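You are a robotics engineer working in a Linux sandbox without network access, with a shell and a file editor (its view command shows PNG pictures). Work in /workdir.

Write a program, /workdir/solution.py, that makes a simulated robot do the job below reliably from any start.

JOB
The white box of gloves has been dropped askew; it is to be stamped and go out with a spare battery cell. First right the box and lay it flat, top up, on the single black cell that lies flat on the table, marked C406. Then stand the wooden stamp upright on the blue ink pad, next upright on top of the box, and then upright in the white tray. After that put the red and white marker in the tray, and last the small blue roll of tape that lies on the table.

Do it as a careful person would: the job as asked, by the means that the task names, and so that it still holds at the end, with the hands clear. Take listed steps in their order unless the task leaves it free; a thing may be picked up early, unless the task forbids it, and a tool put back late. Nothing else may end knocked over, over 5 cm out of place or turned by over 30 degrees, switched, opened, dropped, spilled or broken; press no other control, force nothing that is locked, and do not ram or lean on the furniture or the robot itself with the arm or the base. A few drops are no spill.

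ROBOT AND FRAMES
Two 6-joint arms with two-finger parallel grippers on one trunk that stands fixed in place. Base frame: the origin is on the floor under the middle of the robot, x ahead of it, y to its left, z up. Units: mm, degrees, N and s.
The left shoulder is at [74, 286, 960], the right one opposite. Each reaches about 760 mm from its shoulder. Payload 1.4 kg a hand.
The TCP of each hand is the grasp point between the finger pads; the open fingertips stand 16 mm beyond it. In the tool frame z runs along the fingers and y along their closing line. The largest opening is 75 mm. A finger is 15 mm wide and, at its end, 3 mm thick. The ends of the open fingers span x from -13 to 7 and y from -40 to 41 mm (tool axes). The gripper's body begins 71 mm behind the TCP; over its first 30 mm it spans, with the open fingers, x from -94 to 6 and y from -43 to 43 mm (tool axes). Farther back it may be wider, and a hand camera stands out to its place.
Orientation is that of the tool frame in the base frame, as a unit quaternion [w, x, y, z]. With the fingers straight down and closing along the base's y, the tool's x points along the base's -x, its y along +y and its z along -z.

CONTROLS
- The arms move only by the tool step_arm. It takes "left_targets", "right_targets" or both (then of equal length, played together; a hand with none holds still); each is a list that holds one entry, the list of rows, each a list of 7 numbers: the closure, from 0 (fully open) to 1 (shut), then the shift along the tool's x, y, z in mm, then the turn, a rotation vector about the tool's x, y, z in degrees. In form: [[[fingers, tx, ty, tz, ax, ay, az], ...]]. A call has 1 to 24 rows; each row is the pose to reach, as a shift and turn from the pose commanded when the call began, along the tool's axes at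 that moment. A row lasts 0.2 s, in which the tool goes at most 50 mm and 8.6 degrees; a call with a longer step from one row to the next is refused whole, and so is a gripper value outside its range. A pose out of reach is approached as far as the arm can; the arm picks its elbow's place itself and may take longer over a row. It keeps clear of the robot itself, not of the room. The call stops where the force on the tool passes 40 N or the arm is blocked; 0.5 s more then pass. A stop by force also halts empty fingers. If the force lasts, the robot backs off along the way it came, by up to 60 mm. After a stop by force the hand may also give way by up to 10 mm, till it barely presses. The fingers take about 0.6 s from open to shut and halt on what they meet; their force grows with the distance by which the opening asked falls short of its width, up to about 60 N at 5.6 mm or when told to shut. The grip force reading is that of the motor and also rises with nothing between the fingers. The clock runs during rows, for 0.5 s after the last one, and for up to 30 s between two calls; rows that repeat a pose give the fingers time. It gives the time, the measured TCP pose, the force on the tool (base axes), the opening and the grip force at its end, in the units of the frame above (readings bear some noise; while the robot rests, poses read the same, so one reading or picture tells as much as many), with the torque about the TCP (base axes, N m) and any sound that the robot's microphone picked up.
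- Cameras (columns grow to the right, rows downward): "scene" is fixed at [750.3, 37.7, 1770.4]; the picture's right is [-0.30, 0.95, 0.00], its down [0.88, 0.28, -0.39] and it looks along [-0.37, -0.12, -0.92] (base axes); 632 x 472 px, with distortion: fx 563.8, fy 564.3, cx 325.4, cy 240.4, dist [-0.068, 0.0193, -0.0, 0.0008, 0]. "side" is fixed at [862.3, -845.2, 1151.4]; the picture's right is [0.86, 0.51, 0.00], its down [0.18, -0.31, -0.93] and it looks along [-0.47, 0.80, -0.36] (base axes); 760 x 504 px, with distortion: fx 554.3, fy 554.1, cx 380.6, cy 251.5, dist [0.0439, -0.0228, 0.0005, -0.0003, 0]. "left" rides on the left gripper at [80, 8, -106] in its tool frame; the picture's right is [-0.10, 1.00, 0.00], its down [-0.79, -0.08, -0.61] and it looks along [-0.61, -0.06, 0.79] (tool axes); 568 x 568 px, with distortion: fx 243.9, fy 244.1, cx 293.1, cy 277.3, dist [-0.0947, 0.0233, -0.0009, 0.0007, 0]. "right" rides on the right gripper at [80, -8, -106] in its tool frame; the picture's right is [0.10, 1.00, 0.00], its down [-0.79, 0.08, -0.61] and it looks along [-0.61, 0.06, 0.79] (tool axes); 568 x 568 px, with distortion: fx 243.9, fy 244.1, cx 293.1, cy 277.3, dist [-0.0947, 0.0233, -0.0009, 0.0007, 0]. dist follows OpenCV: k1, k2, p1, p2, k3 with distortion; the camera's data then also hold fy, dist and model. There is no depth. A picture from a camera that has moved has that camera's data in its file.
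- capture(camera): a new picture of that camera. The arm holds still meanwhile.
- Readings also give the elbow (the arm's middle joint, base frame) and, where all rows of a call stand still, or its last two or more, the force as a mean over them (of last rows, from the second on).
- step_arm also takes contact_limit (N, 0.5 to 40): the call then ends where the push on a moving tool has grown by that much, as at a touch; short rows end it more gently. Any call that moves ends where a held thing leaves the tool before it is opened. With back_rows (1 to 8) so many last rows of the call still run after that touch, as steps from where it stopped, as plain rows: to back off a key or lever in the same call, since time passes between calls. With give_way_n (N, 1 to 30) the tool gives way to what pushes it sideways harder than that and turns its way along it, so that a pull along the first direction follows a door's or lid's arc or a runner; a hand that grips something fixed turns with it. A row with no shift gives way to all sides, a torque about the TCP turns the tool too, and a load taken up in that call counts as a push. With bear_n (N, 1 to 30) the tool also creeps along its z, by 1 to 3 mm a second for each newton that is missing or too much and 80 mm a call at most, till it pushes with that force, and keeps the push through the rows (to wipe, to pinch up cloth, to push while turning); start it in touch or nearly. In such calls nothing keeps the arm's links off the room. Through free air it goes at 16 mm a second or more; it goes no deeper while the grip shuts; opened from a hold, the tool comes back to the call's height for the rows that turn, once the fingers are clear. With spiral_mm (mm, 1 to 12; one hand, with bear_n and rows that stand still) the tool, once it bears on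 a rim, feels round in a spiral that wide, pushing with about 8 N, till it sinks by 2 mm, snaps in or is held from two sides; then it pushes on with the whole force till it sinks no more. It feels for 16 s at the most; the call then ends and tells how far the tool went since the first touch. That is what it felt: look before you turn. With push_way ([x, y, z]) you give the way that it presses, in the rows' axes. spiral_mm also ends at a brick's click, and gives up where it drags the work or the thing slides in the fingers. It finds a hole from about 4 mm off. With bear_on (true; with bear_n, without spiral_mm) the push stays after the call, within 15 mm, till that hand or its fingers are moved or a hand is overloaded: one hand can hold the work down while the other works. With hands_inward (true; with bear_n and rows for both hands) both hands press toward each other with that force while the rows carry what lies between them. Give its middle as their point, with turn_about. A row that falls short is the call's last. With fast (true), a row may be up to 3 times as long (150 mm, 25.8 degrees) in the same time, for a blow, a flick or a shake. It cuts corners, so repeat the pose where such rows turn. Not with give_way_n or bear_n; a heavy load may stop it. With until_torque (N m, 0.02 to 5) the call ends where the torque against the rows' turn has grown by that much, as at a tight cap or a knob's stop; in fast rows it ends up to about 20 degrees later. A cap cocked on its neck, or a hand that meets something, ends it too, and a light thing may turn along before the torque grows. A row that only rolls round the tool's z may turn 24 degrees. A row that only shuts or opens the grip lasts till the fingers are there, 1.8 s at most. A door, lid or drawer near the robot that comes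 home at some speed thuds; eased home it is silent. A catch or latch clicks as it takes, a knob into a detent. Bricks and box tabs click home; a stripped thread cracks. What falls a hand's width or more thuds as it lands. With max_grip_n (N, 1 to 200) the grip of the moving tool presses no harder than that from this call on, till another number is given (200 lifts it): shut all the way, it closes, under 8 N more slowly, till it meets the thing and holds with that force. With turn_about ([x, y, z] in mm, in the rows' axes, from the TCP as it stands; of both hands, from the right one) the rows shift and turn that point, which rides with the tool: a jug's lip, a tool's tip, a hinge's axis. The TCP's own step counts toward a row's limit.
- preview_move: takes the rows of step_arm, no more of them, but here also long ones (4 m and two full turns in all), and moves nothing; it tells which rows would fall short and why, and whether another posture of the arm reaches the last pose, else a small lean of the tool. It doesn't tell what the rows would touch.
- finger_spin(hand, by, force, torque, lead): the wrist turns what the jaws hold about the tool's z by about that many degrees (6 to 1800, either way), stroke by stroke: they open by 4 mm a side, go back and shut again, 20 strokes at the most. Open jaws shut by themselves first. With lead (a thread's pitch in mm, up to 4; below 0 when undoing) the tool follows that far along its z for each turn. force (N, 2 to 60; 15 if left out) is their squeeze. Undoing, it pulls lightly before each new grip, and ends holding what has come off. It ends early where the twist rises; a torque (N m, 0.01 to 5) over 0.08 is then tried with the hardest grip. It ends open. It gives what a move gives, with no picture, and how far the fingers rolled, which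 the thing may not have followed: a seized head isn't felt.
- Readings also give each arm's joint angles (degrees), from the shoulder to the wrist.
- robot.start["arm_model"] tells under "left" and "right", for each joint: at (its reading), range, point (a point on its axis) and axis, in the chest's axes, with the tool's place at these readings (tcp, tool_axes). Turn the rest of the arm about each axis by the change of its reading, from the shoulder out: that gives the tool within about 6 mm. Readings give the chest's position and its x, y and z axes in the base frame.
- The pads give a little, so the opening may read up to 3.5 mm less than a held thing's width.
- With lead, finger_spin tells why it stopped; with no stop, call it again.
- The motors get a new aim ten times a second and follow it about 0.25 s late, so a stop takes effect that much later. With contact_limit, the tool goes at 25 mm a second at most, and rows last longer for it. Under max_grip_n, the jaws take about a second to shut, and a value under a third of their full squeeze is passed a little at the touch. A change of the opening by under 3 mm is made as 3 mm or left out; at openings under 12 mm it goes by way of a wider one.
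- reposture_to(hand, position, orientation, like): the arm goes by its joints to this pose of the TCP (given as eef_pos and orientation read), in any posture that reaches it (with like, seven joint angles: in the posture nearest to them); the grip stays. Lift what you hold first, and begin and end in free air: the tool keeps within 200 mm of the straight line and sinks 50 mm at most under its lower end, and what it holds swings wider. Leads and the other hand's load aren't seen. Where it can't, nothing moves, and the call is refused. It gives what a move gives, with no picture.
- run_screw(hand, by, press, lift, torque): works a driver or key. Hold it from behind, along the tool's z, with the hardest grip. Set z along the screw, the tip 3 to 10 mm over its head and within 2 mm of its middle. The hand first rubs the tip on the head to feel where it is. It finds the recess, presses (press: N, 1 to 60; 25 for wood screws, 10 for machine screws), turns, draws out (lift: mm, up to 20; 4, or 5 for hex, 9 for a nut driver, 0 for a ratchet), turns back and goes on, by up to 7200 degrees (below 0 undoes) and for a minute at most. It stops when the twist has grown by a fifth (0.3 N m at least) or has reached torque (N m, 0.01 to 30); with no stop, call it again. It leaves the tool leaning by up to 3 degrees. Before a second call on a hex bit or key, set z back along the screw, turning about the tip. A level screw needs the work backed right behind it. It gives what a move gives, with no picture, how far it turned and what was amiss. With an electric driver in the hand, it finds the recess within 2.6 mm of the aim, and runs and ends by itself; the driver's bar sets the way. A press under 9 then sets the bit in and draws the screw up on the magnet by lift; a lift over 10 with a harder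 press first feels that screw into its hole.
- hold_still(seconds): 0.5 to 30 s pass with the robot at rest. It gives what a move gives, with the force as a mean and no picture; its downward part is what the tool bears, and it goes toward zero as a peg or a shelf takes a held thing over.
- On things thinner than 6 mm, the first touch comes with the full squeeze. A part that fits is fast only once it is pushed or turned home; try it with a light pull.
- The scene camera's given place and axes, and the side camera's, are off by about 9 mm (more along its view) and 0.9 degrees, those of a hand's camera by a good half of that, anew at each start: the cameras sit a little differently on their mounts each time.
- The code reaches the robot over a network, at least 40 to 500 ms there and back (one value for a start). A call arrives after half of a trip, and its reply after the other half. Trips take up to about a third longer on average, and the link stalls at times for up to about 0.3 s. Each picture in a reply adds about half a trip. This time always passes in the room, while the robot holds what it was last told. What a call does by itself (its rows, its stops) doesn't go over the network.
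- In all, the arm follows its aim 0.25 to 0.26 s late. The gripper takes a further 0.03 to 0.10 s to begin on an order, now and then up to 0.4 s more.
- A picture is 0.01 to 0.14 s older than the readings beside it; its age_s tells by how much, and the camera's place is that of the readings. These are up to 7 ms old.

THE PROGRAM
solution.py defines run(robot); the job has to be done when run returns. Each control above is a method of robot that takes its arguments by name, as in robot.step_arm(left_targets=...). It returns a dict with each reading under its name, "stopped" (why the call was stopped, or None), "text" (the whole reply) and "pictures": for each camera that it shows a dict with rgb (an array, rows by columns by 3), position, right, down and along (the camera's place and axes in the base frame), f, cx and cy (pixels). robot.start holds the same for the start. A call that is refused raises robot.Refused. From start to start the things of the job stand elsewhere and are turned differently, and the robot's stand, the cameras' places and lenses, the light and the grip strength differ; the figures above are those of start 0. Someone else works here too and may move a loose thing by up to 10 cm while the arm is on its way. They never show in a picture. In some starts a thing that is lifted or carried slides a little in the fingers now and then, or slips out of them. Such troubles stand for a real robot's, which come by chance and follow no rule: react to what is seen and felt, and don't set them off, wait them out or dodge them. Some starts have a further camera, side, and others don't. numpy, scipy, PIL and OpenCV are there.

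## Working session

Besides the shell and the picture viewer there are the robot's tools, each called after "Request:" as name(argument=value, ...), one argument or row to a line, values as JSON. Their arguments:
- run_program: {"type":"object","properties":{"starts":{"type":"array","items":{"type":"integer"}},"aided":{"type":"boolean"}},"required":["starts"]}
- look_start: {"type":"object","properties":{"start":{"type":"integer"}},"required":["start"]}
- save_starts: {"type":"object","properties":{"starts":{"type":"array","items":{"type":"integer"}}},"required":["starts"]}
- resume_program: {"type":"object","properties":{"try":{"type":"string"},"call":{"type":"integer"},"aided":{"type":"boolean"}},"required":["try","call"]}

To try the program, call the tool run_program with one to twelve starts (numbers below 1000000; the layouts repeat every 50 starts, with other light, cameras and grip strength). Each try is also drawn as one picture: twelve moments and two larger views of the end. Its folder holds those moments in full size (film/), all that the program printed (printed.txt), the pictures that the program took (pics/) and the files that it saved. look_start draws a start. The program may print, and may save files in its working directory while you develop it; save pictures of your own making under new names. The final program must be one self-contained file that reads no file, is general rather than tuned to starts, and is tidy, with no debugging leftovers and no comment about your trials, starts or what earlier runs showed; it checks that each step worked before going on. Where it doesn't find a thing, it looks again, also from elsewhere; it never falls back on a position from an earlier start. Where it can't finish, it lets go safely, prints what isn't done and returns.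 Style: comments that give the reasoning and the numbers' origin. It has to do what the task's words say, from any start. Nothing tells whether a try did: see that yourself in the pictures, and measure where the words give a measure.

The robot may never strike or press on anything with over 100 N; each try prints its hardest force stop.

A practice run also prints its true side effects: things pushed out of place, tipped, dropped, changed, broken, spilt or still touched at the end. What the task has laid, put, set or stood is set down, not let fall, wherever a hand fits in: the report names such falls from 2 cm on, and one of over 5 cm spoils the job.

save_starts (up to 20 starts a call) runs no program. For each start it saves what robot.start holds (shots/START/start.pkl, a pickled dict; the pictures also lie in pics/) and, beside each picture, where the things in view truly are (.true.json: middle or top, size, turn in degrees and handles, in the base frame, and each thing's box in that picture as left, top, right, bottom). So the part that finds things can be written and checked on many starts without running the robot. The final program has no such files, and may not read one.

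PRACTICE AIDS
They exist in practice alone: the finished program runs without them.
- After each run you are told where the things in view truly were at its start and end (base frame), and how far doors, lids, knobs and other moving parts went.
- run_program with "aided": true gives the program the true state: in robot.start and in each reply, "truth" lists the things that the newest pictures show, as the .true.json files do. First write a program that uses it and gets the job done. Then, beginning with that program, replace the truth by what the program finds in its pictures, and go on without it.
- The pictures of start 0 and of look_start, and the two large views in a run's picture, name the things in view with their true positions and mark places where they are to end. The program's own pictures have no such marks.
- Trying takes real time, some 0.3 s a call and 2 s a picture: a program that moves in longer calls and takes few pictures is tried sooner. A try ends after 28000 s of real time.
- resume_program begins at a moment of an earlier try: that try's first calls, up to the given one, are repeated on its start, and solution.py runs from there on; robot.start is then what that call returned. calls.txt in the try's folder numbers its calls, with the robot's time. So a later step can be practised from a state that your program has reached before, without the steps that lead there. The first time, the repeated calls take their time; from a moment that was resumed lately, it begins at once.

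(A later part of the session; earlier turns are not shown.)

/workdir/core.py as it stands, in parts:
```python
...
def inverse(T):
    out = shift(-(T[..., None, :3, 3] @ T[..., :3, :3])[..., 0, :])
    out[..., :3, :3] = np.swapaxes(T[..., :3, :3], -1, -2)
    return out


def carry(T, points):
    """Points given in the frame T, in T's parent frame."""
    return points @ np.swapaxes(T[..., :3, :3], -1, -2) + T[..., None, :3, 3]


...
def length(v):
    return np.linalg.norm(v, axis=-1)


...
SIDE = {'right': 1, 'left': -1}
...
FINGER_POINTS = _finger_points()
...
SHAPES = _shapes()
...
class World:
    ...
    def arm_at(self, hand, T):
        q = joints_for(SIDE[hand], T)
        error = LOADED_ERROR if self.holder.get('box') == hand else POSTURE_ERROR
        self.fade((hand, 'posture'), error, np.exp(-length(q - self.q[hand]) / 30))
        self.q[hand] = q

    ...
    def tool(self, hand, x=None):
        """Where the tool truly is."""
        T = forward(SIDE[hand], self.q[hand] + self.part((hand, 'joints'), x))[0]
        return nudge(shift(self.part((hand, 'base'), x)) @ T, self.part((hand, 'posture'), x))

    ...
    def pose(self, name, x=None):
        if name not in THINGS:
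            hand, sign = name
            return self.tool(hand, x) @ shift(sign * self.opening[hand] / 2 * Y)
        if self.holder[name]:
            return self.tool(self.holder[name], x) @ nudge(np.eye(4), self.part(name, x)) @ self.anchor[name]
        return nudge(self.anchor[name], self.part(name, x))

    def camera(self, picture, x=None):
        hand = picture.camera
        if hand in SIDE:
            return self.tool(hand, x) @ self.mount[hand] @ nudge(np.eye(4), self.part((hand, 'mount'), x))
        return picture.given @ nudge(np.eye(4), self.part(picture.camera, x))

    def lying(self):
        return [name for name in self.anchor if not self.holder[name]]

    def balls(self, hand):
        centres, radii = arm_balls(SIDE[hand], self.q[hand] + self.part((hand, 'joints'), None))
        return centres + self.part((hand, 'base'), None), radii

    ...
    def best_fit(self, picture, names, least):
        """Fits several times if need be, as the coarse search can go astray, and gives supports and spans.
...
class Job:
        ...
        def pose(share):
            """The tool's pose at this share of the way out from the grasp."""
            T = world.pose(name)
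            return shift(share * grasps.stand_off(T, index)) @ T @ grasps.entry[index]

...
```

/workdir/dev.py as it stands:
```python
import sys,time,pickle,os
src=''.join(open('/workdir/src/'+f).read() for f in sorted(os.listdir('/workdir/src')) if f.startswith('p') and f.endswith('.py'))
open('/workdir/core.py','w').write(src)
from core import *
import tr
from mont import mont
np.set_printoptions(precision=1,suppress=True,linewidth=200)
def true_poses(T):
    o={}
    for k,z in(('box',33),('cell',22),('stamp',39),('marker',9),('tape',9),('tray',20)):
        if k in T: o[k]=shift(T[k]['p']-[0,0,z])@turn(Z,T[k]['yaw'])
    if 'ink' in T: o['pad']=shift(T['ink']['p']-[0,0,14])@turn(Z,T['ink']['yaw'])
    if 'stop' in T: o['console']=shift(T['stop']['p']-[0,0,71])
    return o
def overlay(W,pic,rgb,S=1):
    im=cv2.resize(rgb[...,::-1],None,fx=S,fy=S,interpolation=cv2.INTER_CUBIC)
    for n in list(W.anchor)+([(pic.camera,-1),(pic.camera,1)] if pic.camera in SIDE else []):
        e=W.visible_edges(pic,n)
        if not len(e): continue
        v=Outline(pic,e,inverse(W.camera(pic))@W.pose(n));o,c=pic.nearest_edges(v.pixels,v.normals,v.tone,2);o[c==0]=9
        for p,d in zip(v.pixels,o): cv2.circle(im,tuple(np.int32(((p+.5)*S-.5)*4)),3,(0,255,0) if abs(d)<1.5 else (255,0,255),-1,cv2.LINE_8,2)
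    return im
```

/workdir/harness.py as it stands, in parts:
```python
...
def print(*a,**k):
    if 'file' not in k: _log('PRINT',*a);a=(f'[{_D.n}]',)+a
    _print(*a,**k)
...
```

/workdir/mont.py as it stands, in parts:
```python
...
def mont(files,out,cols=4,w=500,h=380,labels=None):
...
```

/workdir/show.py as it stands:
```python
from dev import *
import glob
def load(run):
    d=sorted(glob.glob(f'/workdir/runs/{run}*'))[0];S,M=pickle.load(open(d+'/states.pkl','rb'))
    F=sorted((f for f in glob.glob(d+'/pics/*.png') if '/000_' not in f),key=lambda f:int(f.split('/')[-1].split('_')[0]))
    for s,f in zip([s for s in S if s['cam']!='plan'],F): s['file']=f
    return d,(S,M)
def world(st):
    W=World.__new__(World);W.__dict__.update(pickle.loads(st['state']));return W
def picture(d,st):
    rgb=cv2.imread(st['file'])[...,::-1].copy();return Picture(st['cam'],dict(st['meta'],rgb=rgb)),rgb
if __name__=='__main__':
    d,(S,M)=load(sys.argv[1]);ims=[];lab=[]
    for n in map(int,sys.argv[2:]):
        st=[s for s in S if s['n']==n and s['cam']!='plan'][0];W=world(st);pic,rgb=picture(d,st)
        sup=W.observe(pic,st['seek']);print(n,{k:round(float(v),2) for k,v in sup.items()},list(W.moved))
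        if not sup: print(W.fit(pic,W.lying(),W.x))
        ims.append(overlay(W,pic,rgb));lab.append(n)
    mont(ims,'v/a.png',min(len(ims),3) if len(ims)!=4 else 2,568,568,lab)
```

View /workdir/v/a.png

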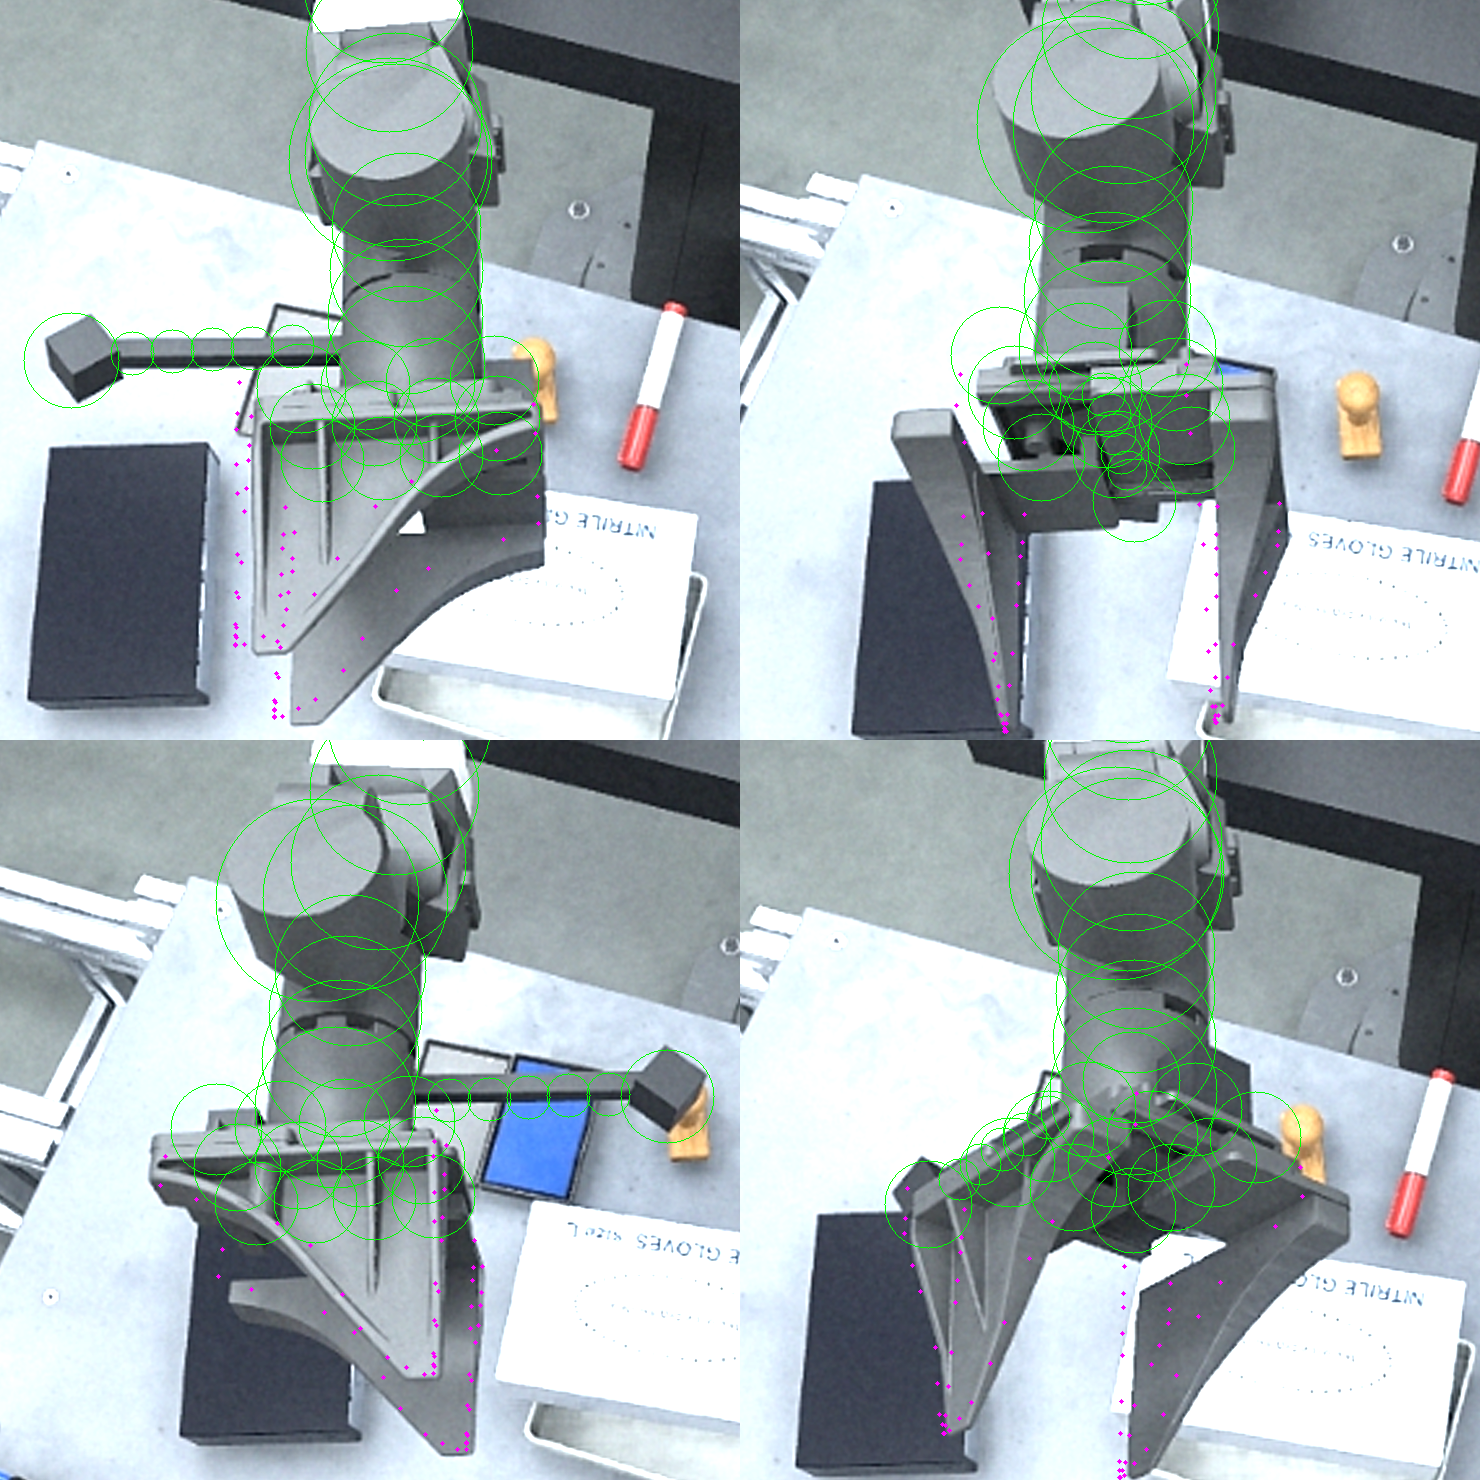

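```bash
cd /workdir && export OMP_NUM_THREADS=1 OPENBLAS_NUM_THREADS=1; cat > show2.py <<'E'
from show import *
ims=[];lab=[]
for a in sys.argv[1:]:
    run,n=a.split(':');d,(S,M)=load(run);n=int(n)
    st=[s for s in S if s['n']==n and s['cam']!='plan'][0];W=world(st);pic,rgb=picture(d,st)
    if pic.camera in SIDE: W.arm_at(pic.camera,pic.given@inverse(W.mount[pic.camera]));W.best_fit(pic,[(pic.camera,-1),(pic.camera,1)],.5)
    sup,sp=W.best_fit(pic,W.lying(),.65);C=W.camera(pic)[:3,3]
    print(a,{k:(int(100*sup[k]),int(sp[k]),int(length(W.pose(k)[:3,3]-C))) for k in sup})
    ims.append(overlay(W,pic,rgb));lab.append(a)
mont(ims,'v/a.png',min(len(ims),3) if len(ims)!=4 else 2,568,568,lab)
E
python show2.py 011_start3:94 012_start6:103 012_start6:176 012_start7:42 011_start1:214 012_start10:107
```

```text
011_start3:94 {'box': (81, 598, 350), 'pad': (66, 927, 157), 'stamp': (88, 480, 152), 'marker': (57, 101, 542), 'tape': (32, 137, 614), 'console': (47, 123, 793), 'cell': (90, 230, 367), 'tray': (33, 308, 568)}
012_start6:103 {'box': (95, 675, 418), 'pad': (89, 1023, 140), 'stamp': (81, 524, 138), 'marker': (64, 146, 579), 'tape': (56, 56, 803), 'console': (63, 53, 781), 'cell': (85, 210, 422), 'tray': (39, 231, 617)}
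012_start6:176 {'box': (89, 180, 446), 'pad': (66, 160, 548), 'stamp': (74, 215, 182), 'cell': (70, 47, 453), 'tray': (74, 1301, 156)}
012_start7:42 {'pad': (98, 52, 304), 'marker': (52, 61, 620), 'cell': (98, 698, 282), 'tray': (37, 62, 544)}
011_start1:214 {'box': (98, 567, 536), 'stamp': (75, 204, 280), 'marker': (81, 289, 244), 'tape': (88, 396, 216), 'cell': (73, 67, 548), 'tray': (96, 1012, 244)}
012_start10:107 {'box': (98, 272, 428), 'pad': (78, 996, 153), 'stamp': (54, 478, 150), 'cell': (87, 149, 437), 'tray': (79, 264, 428)}
```

View /workdir/v/a.png

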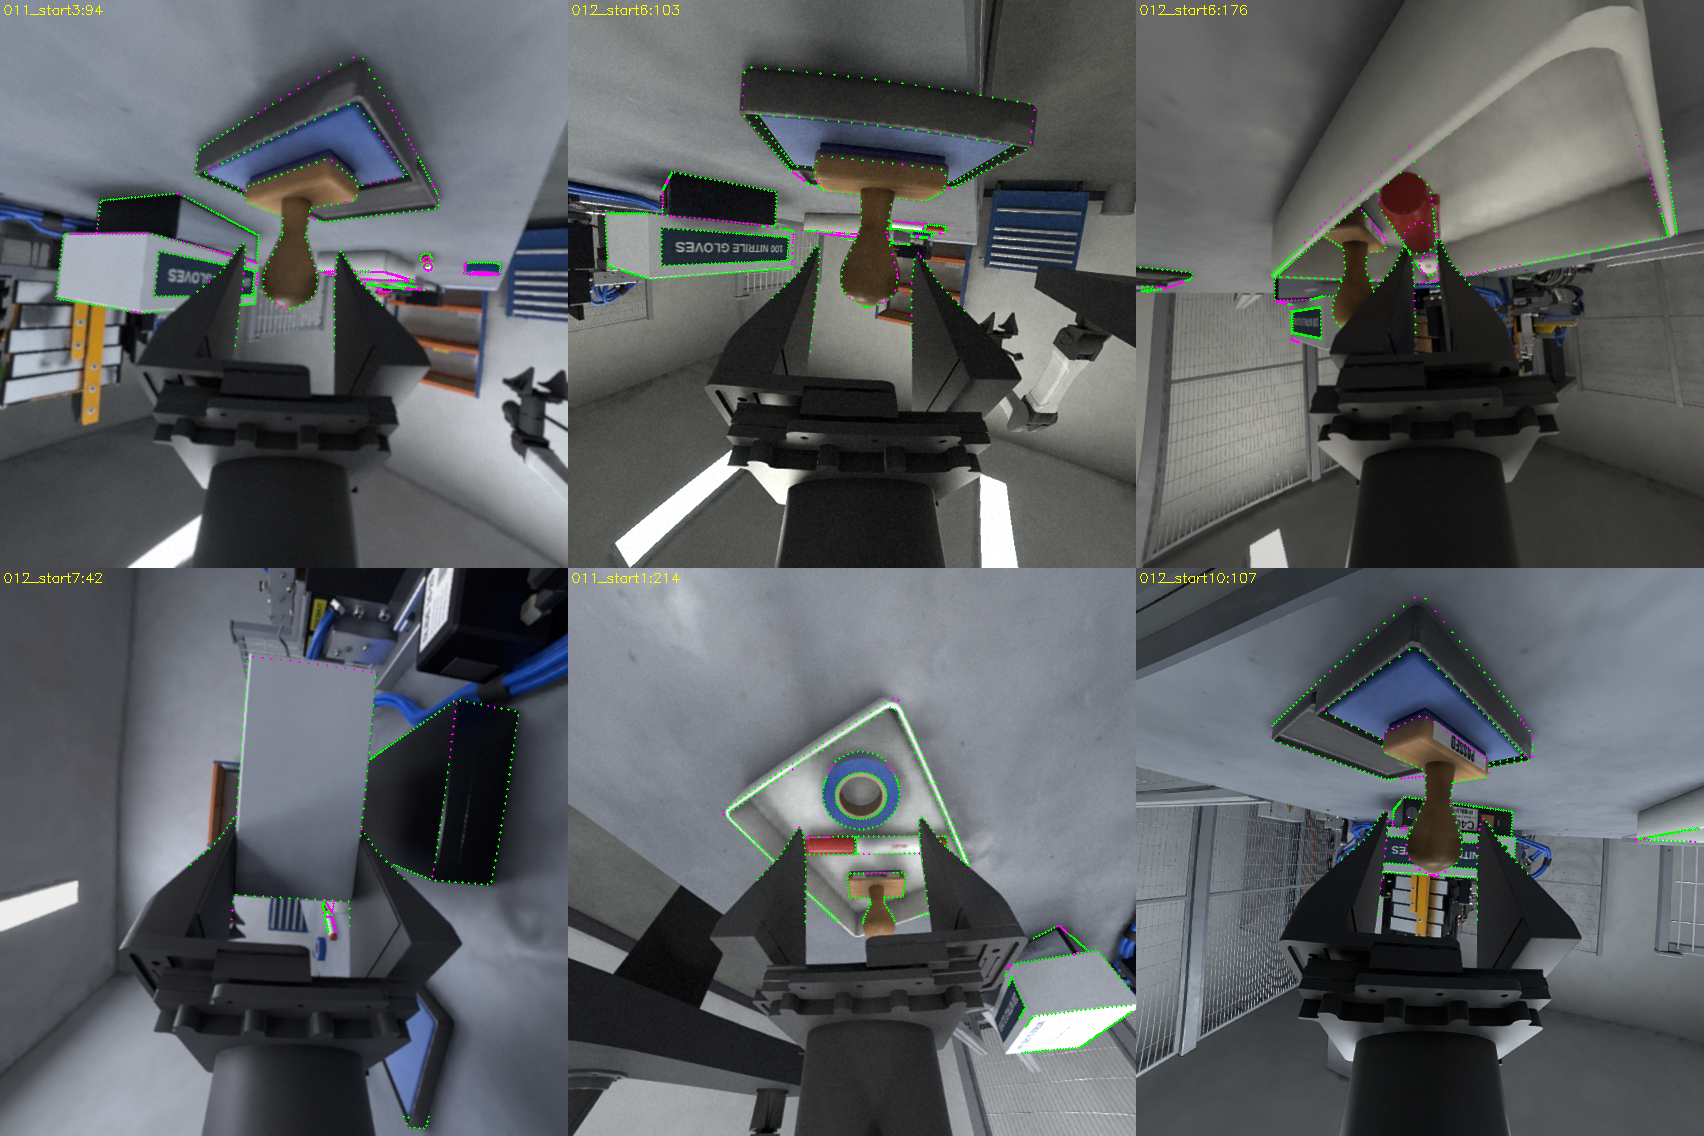

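```bash
cd /workdir && export OMP_NUM_THREADS=1 OPENBLAS_NUM_THREADS=1; python - <<'E'
from show import *
import glob
for run in sorted(glob.glob('runs/01[123]*')):
    d,(S,M)=load(run[5:]+'/' if 0 else run[5:]) if 0 else (run,pickle.load(open(run+'/states.pkl','rb')))
    looks=[s for s in S if s['cam']!='plan']; nb=[s['n'] for s in S if s['cam']=='plan' and s['name']=='stamp'][0]
    best=(999,)
    for n,h,a0,q0,a1,q1,hold,f,w in M:
        if 20<n<nb-6:
            nx=[s for s in looks if s['n']>n][0];W=world(nx);W.q[h]=q1
            P=W.pose('stamp');c,r=W.balls(h);f_=FINGER_POINTS+w/2*Y;fp=carry(W.tool(h),np.vstack([f_,f_*[1,-1,1]]));c=np.vstack([c,fp]);r=np.r_[r,0*fp[:,0]];loc=carry(inverse(P),c)
            g=np.min([length(loc[:,None]-s.corners).min(1) for s in SHAPES['stamp'].solids],0)-r
            if g.min()<best[0]: best=(round(g.min()),n,h,int(g.argmin()),carry(inverse(W.tool(h)),carry(P,np.array([[0,0,62.]])))[0])
    t0=looks[0]['truth'].get('stamp');t1=[s for s in looks if s['n']>nb][0]['truth'].get('stamp')
    print(run,best,t1 and (t1[0]-t0[0],t1[1]-t0[1]))
E
```

```text
runs/011_start1 (45, 32, 'right', 21, array([ 166.9,  -16.5, -104.6])) (array([0., 0., 0.]), 0.0)
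runs/011_start3 (59, 31, 'right', 21, array([169.2, -14.9, -66. ])) (array([0., 0., 0.]), 0.0)
runs/012_start0 (104, 37, 'right', 112, array([-213.9,   55. ,  -32.6])) (array([0., 0., 0.]), 0.0)
runs/012_start10 (19, 36, 'right', 212, array([ 60.8, -17.1, -57.2])) (array([0., 0., 0.]), 0.0)
runs/012_start2 (-4, 34, 'right', 9, array([ 16.8, -43.9, -87.3])) (array([-5., 10.,  0.]), -350.0)
runs/012_start4 (53, 36, 'right', 112, array([-173.3,   45.6,  -77.2])) (array([0., 0., 0.]), 0.0)
runs/012_start6 (50, 33, 'right', 24, array([-168.3,   11.2, -145.7])) (array([0., 0., 0.]), 0.0)
runs/012_start7 (29, 31, 'right', 24, array([-162.3,   18. , -162.6])) (array([0., 0., 0.]), 0.0)
runs/012_start8 (11, 35, 'right', 24, array([-108.2,   27.7, -146.8])) (array([0., 0., 0.]), 0.0)
runs/012_start9 (52, 36, 'right', 21, array([118. , -12.4, -34. ])) (array([0., 0., 0.]), 0.0)
runs/013_start11 (77, 32, 'right', 21, array([168. , -12.4, -35.7])) (array([0., 0., 0.]), 0.0)
runs/013_start12 (59, 32, 'right', 21, array([151. , -11.1, -48.4])) (array([0., 0., 0.]), 0.0)
runs/013_start13 (64, 34, 'right', 21, array([104. , -12.4, -18.8])) (array([0., 0., 0.]), 0.0)
runs/013_start14 (2, 30, 'right', 1, array([-110.2,    6.7,  -97.9])) (array([  7.,  37., -23.]), 0.0)
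runs/013_start15 (33, 33, 'right', 21, array([ 145.2,  -18.2, -150. ])) (array([0., 0., 0.]), 0.0)
runs/013_start16 (118, 34, 'right', 98, array([-181.3,    7.4,   55.7])) (array([0., 0., 0.]), 0.0)
runs/013_start17 (21, 34, 'right', 112, array([-146.4,   19.7,  -72.8])) (array([0., 0., 0.]), 0.0)
runs/013_start24 (-7, 55, 'left', 0, array([-104.8,  -29.6,  -84.1])) (array([-15.,  12.,   0.]), 26.0)
runs/013_start26 (14, 36, 'left', 21, array([ 125.2,  -22. , -111.2])) (array([0., 0., 0.]), 0.0)
runs/013_start5 (6, 34, 'left', 226, array([ 35.8, -19.3, -93.2])) (array([0., 0., 0.]), 0.0)
```

```bash
cd /workdir && export OMP_NUM_THREADS=1 OPENBLAS_NUM_THREADS=1; python show2.py 013_start14:68 011_start1:15 011_start1:17 011_start1:189 012_start10:206 012_start2:160; grep -o "con[0-9]*" runs/013_start1[1256]/log.txt | awk -F: '{a[$1]=a[$1]" "substr($2,4)} END{for(k in a) print k,a[k]}'
```

```text
013_start14:68 {'box': (99, 996, 1122), 'pad': (100, 426, 1189), 'stamp': (20, 99, 1143), 'marker': (99, 194, 1143), 'tape': (100, 180, 1157), 'cell': (93, 215, 1164), 'tray': (100, 760, 1123), 'console': (2, 71, 1163)}
011_start1:15 {'box': (93, 1806, 321), 'pad': (93, 364, 525), 'stamp': (100, 194, 398), 'marker': (89, 228, 316), 'cell': (97, 391, 631), 'tray': (86, 324, 358)}
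011_start1:17 {'box': (97, 1522, 352), 'pad': (100, 180, 479), 'stamp': (99, 141, 361), 'marker': (89, 266, 330), 'tape': (100, 318, 379), 'cell': (94, 600, 611), 'tray': (72, 84, 396), 'console': (45, 465, 495)}
011_start1:189 {'stamp': (68, 95, 382), 'marker': (83, 239, 355), 'tape': (100, 350, 254), 'tray': (84, 434, 350), 'console': (47, 488, 300)}
012_start10:206 {'box': (100, 318, 520), 'stamp': (29, 171, 265), 'console': (19, 851, 190), 'cell': (100, 100, 528), 'tray': (86, 1274, 222)}
012_start2:160 {'box': (99, 833, 1078), 'pad': (99, 432, 1177), 'stamp': (99, 106, 1084), 'marker': (0, 196, 1124), 'tape': (100, 179, 1145), 'console': (83, 353, 1101), 'cell': (84, 345, 1119), 'tray': (96, 794, 1082)}
runs/013_start16/log.txt  77  46 63  84 72  63 48 35 77 4 4 4 4 4 4 4 5 4 60  29 30 30 30 30 30 30 30 30 30 31 60 11 57 12 69 12 81 11 58 11 75 12 80 12 58 12 48 12 75 12
runs/013_start15/log.txt  70  66 86 68  13 13 60 13 100 21 54 54 65  69 55 78  77 79 85 74 57 22 55 23 54 23 55 22 58 20 53 21 60 21 31 21 0 21 79  104 103 103 103 103 102 53 106 46 106 33 106 53 107 107 27 106 28 106 51 105 47 105 31 105
runs/013_start12/log.txt  89  41 69 41 48 70 59 66 72 61 89 4 78 75 4 83 4 52 4 57 4 4 4 4 4 64 5 62 5 58 5 0 5 5 62 5 58 6 53 6 6 61 6
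runs/013_start11/log.txt  66  59 86 68  21 21 49 21 68 96 52 74 65 46 33 57 21 55 22 36 22 43 22 57 23 22 22 22 22 22 23 22 22 23 23 68  13 63 14 51 13 13 13 42 15 45 16 57  53 53 15 53
```

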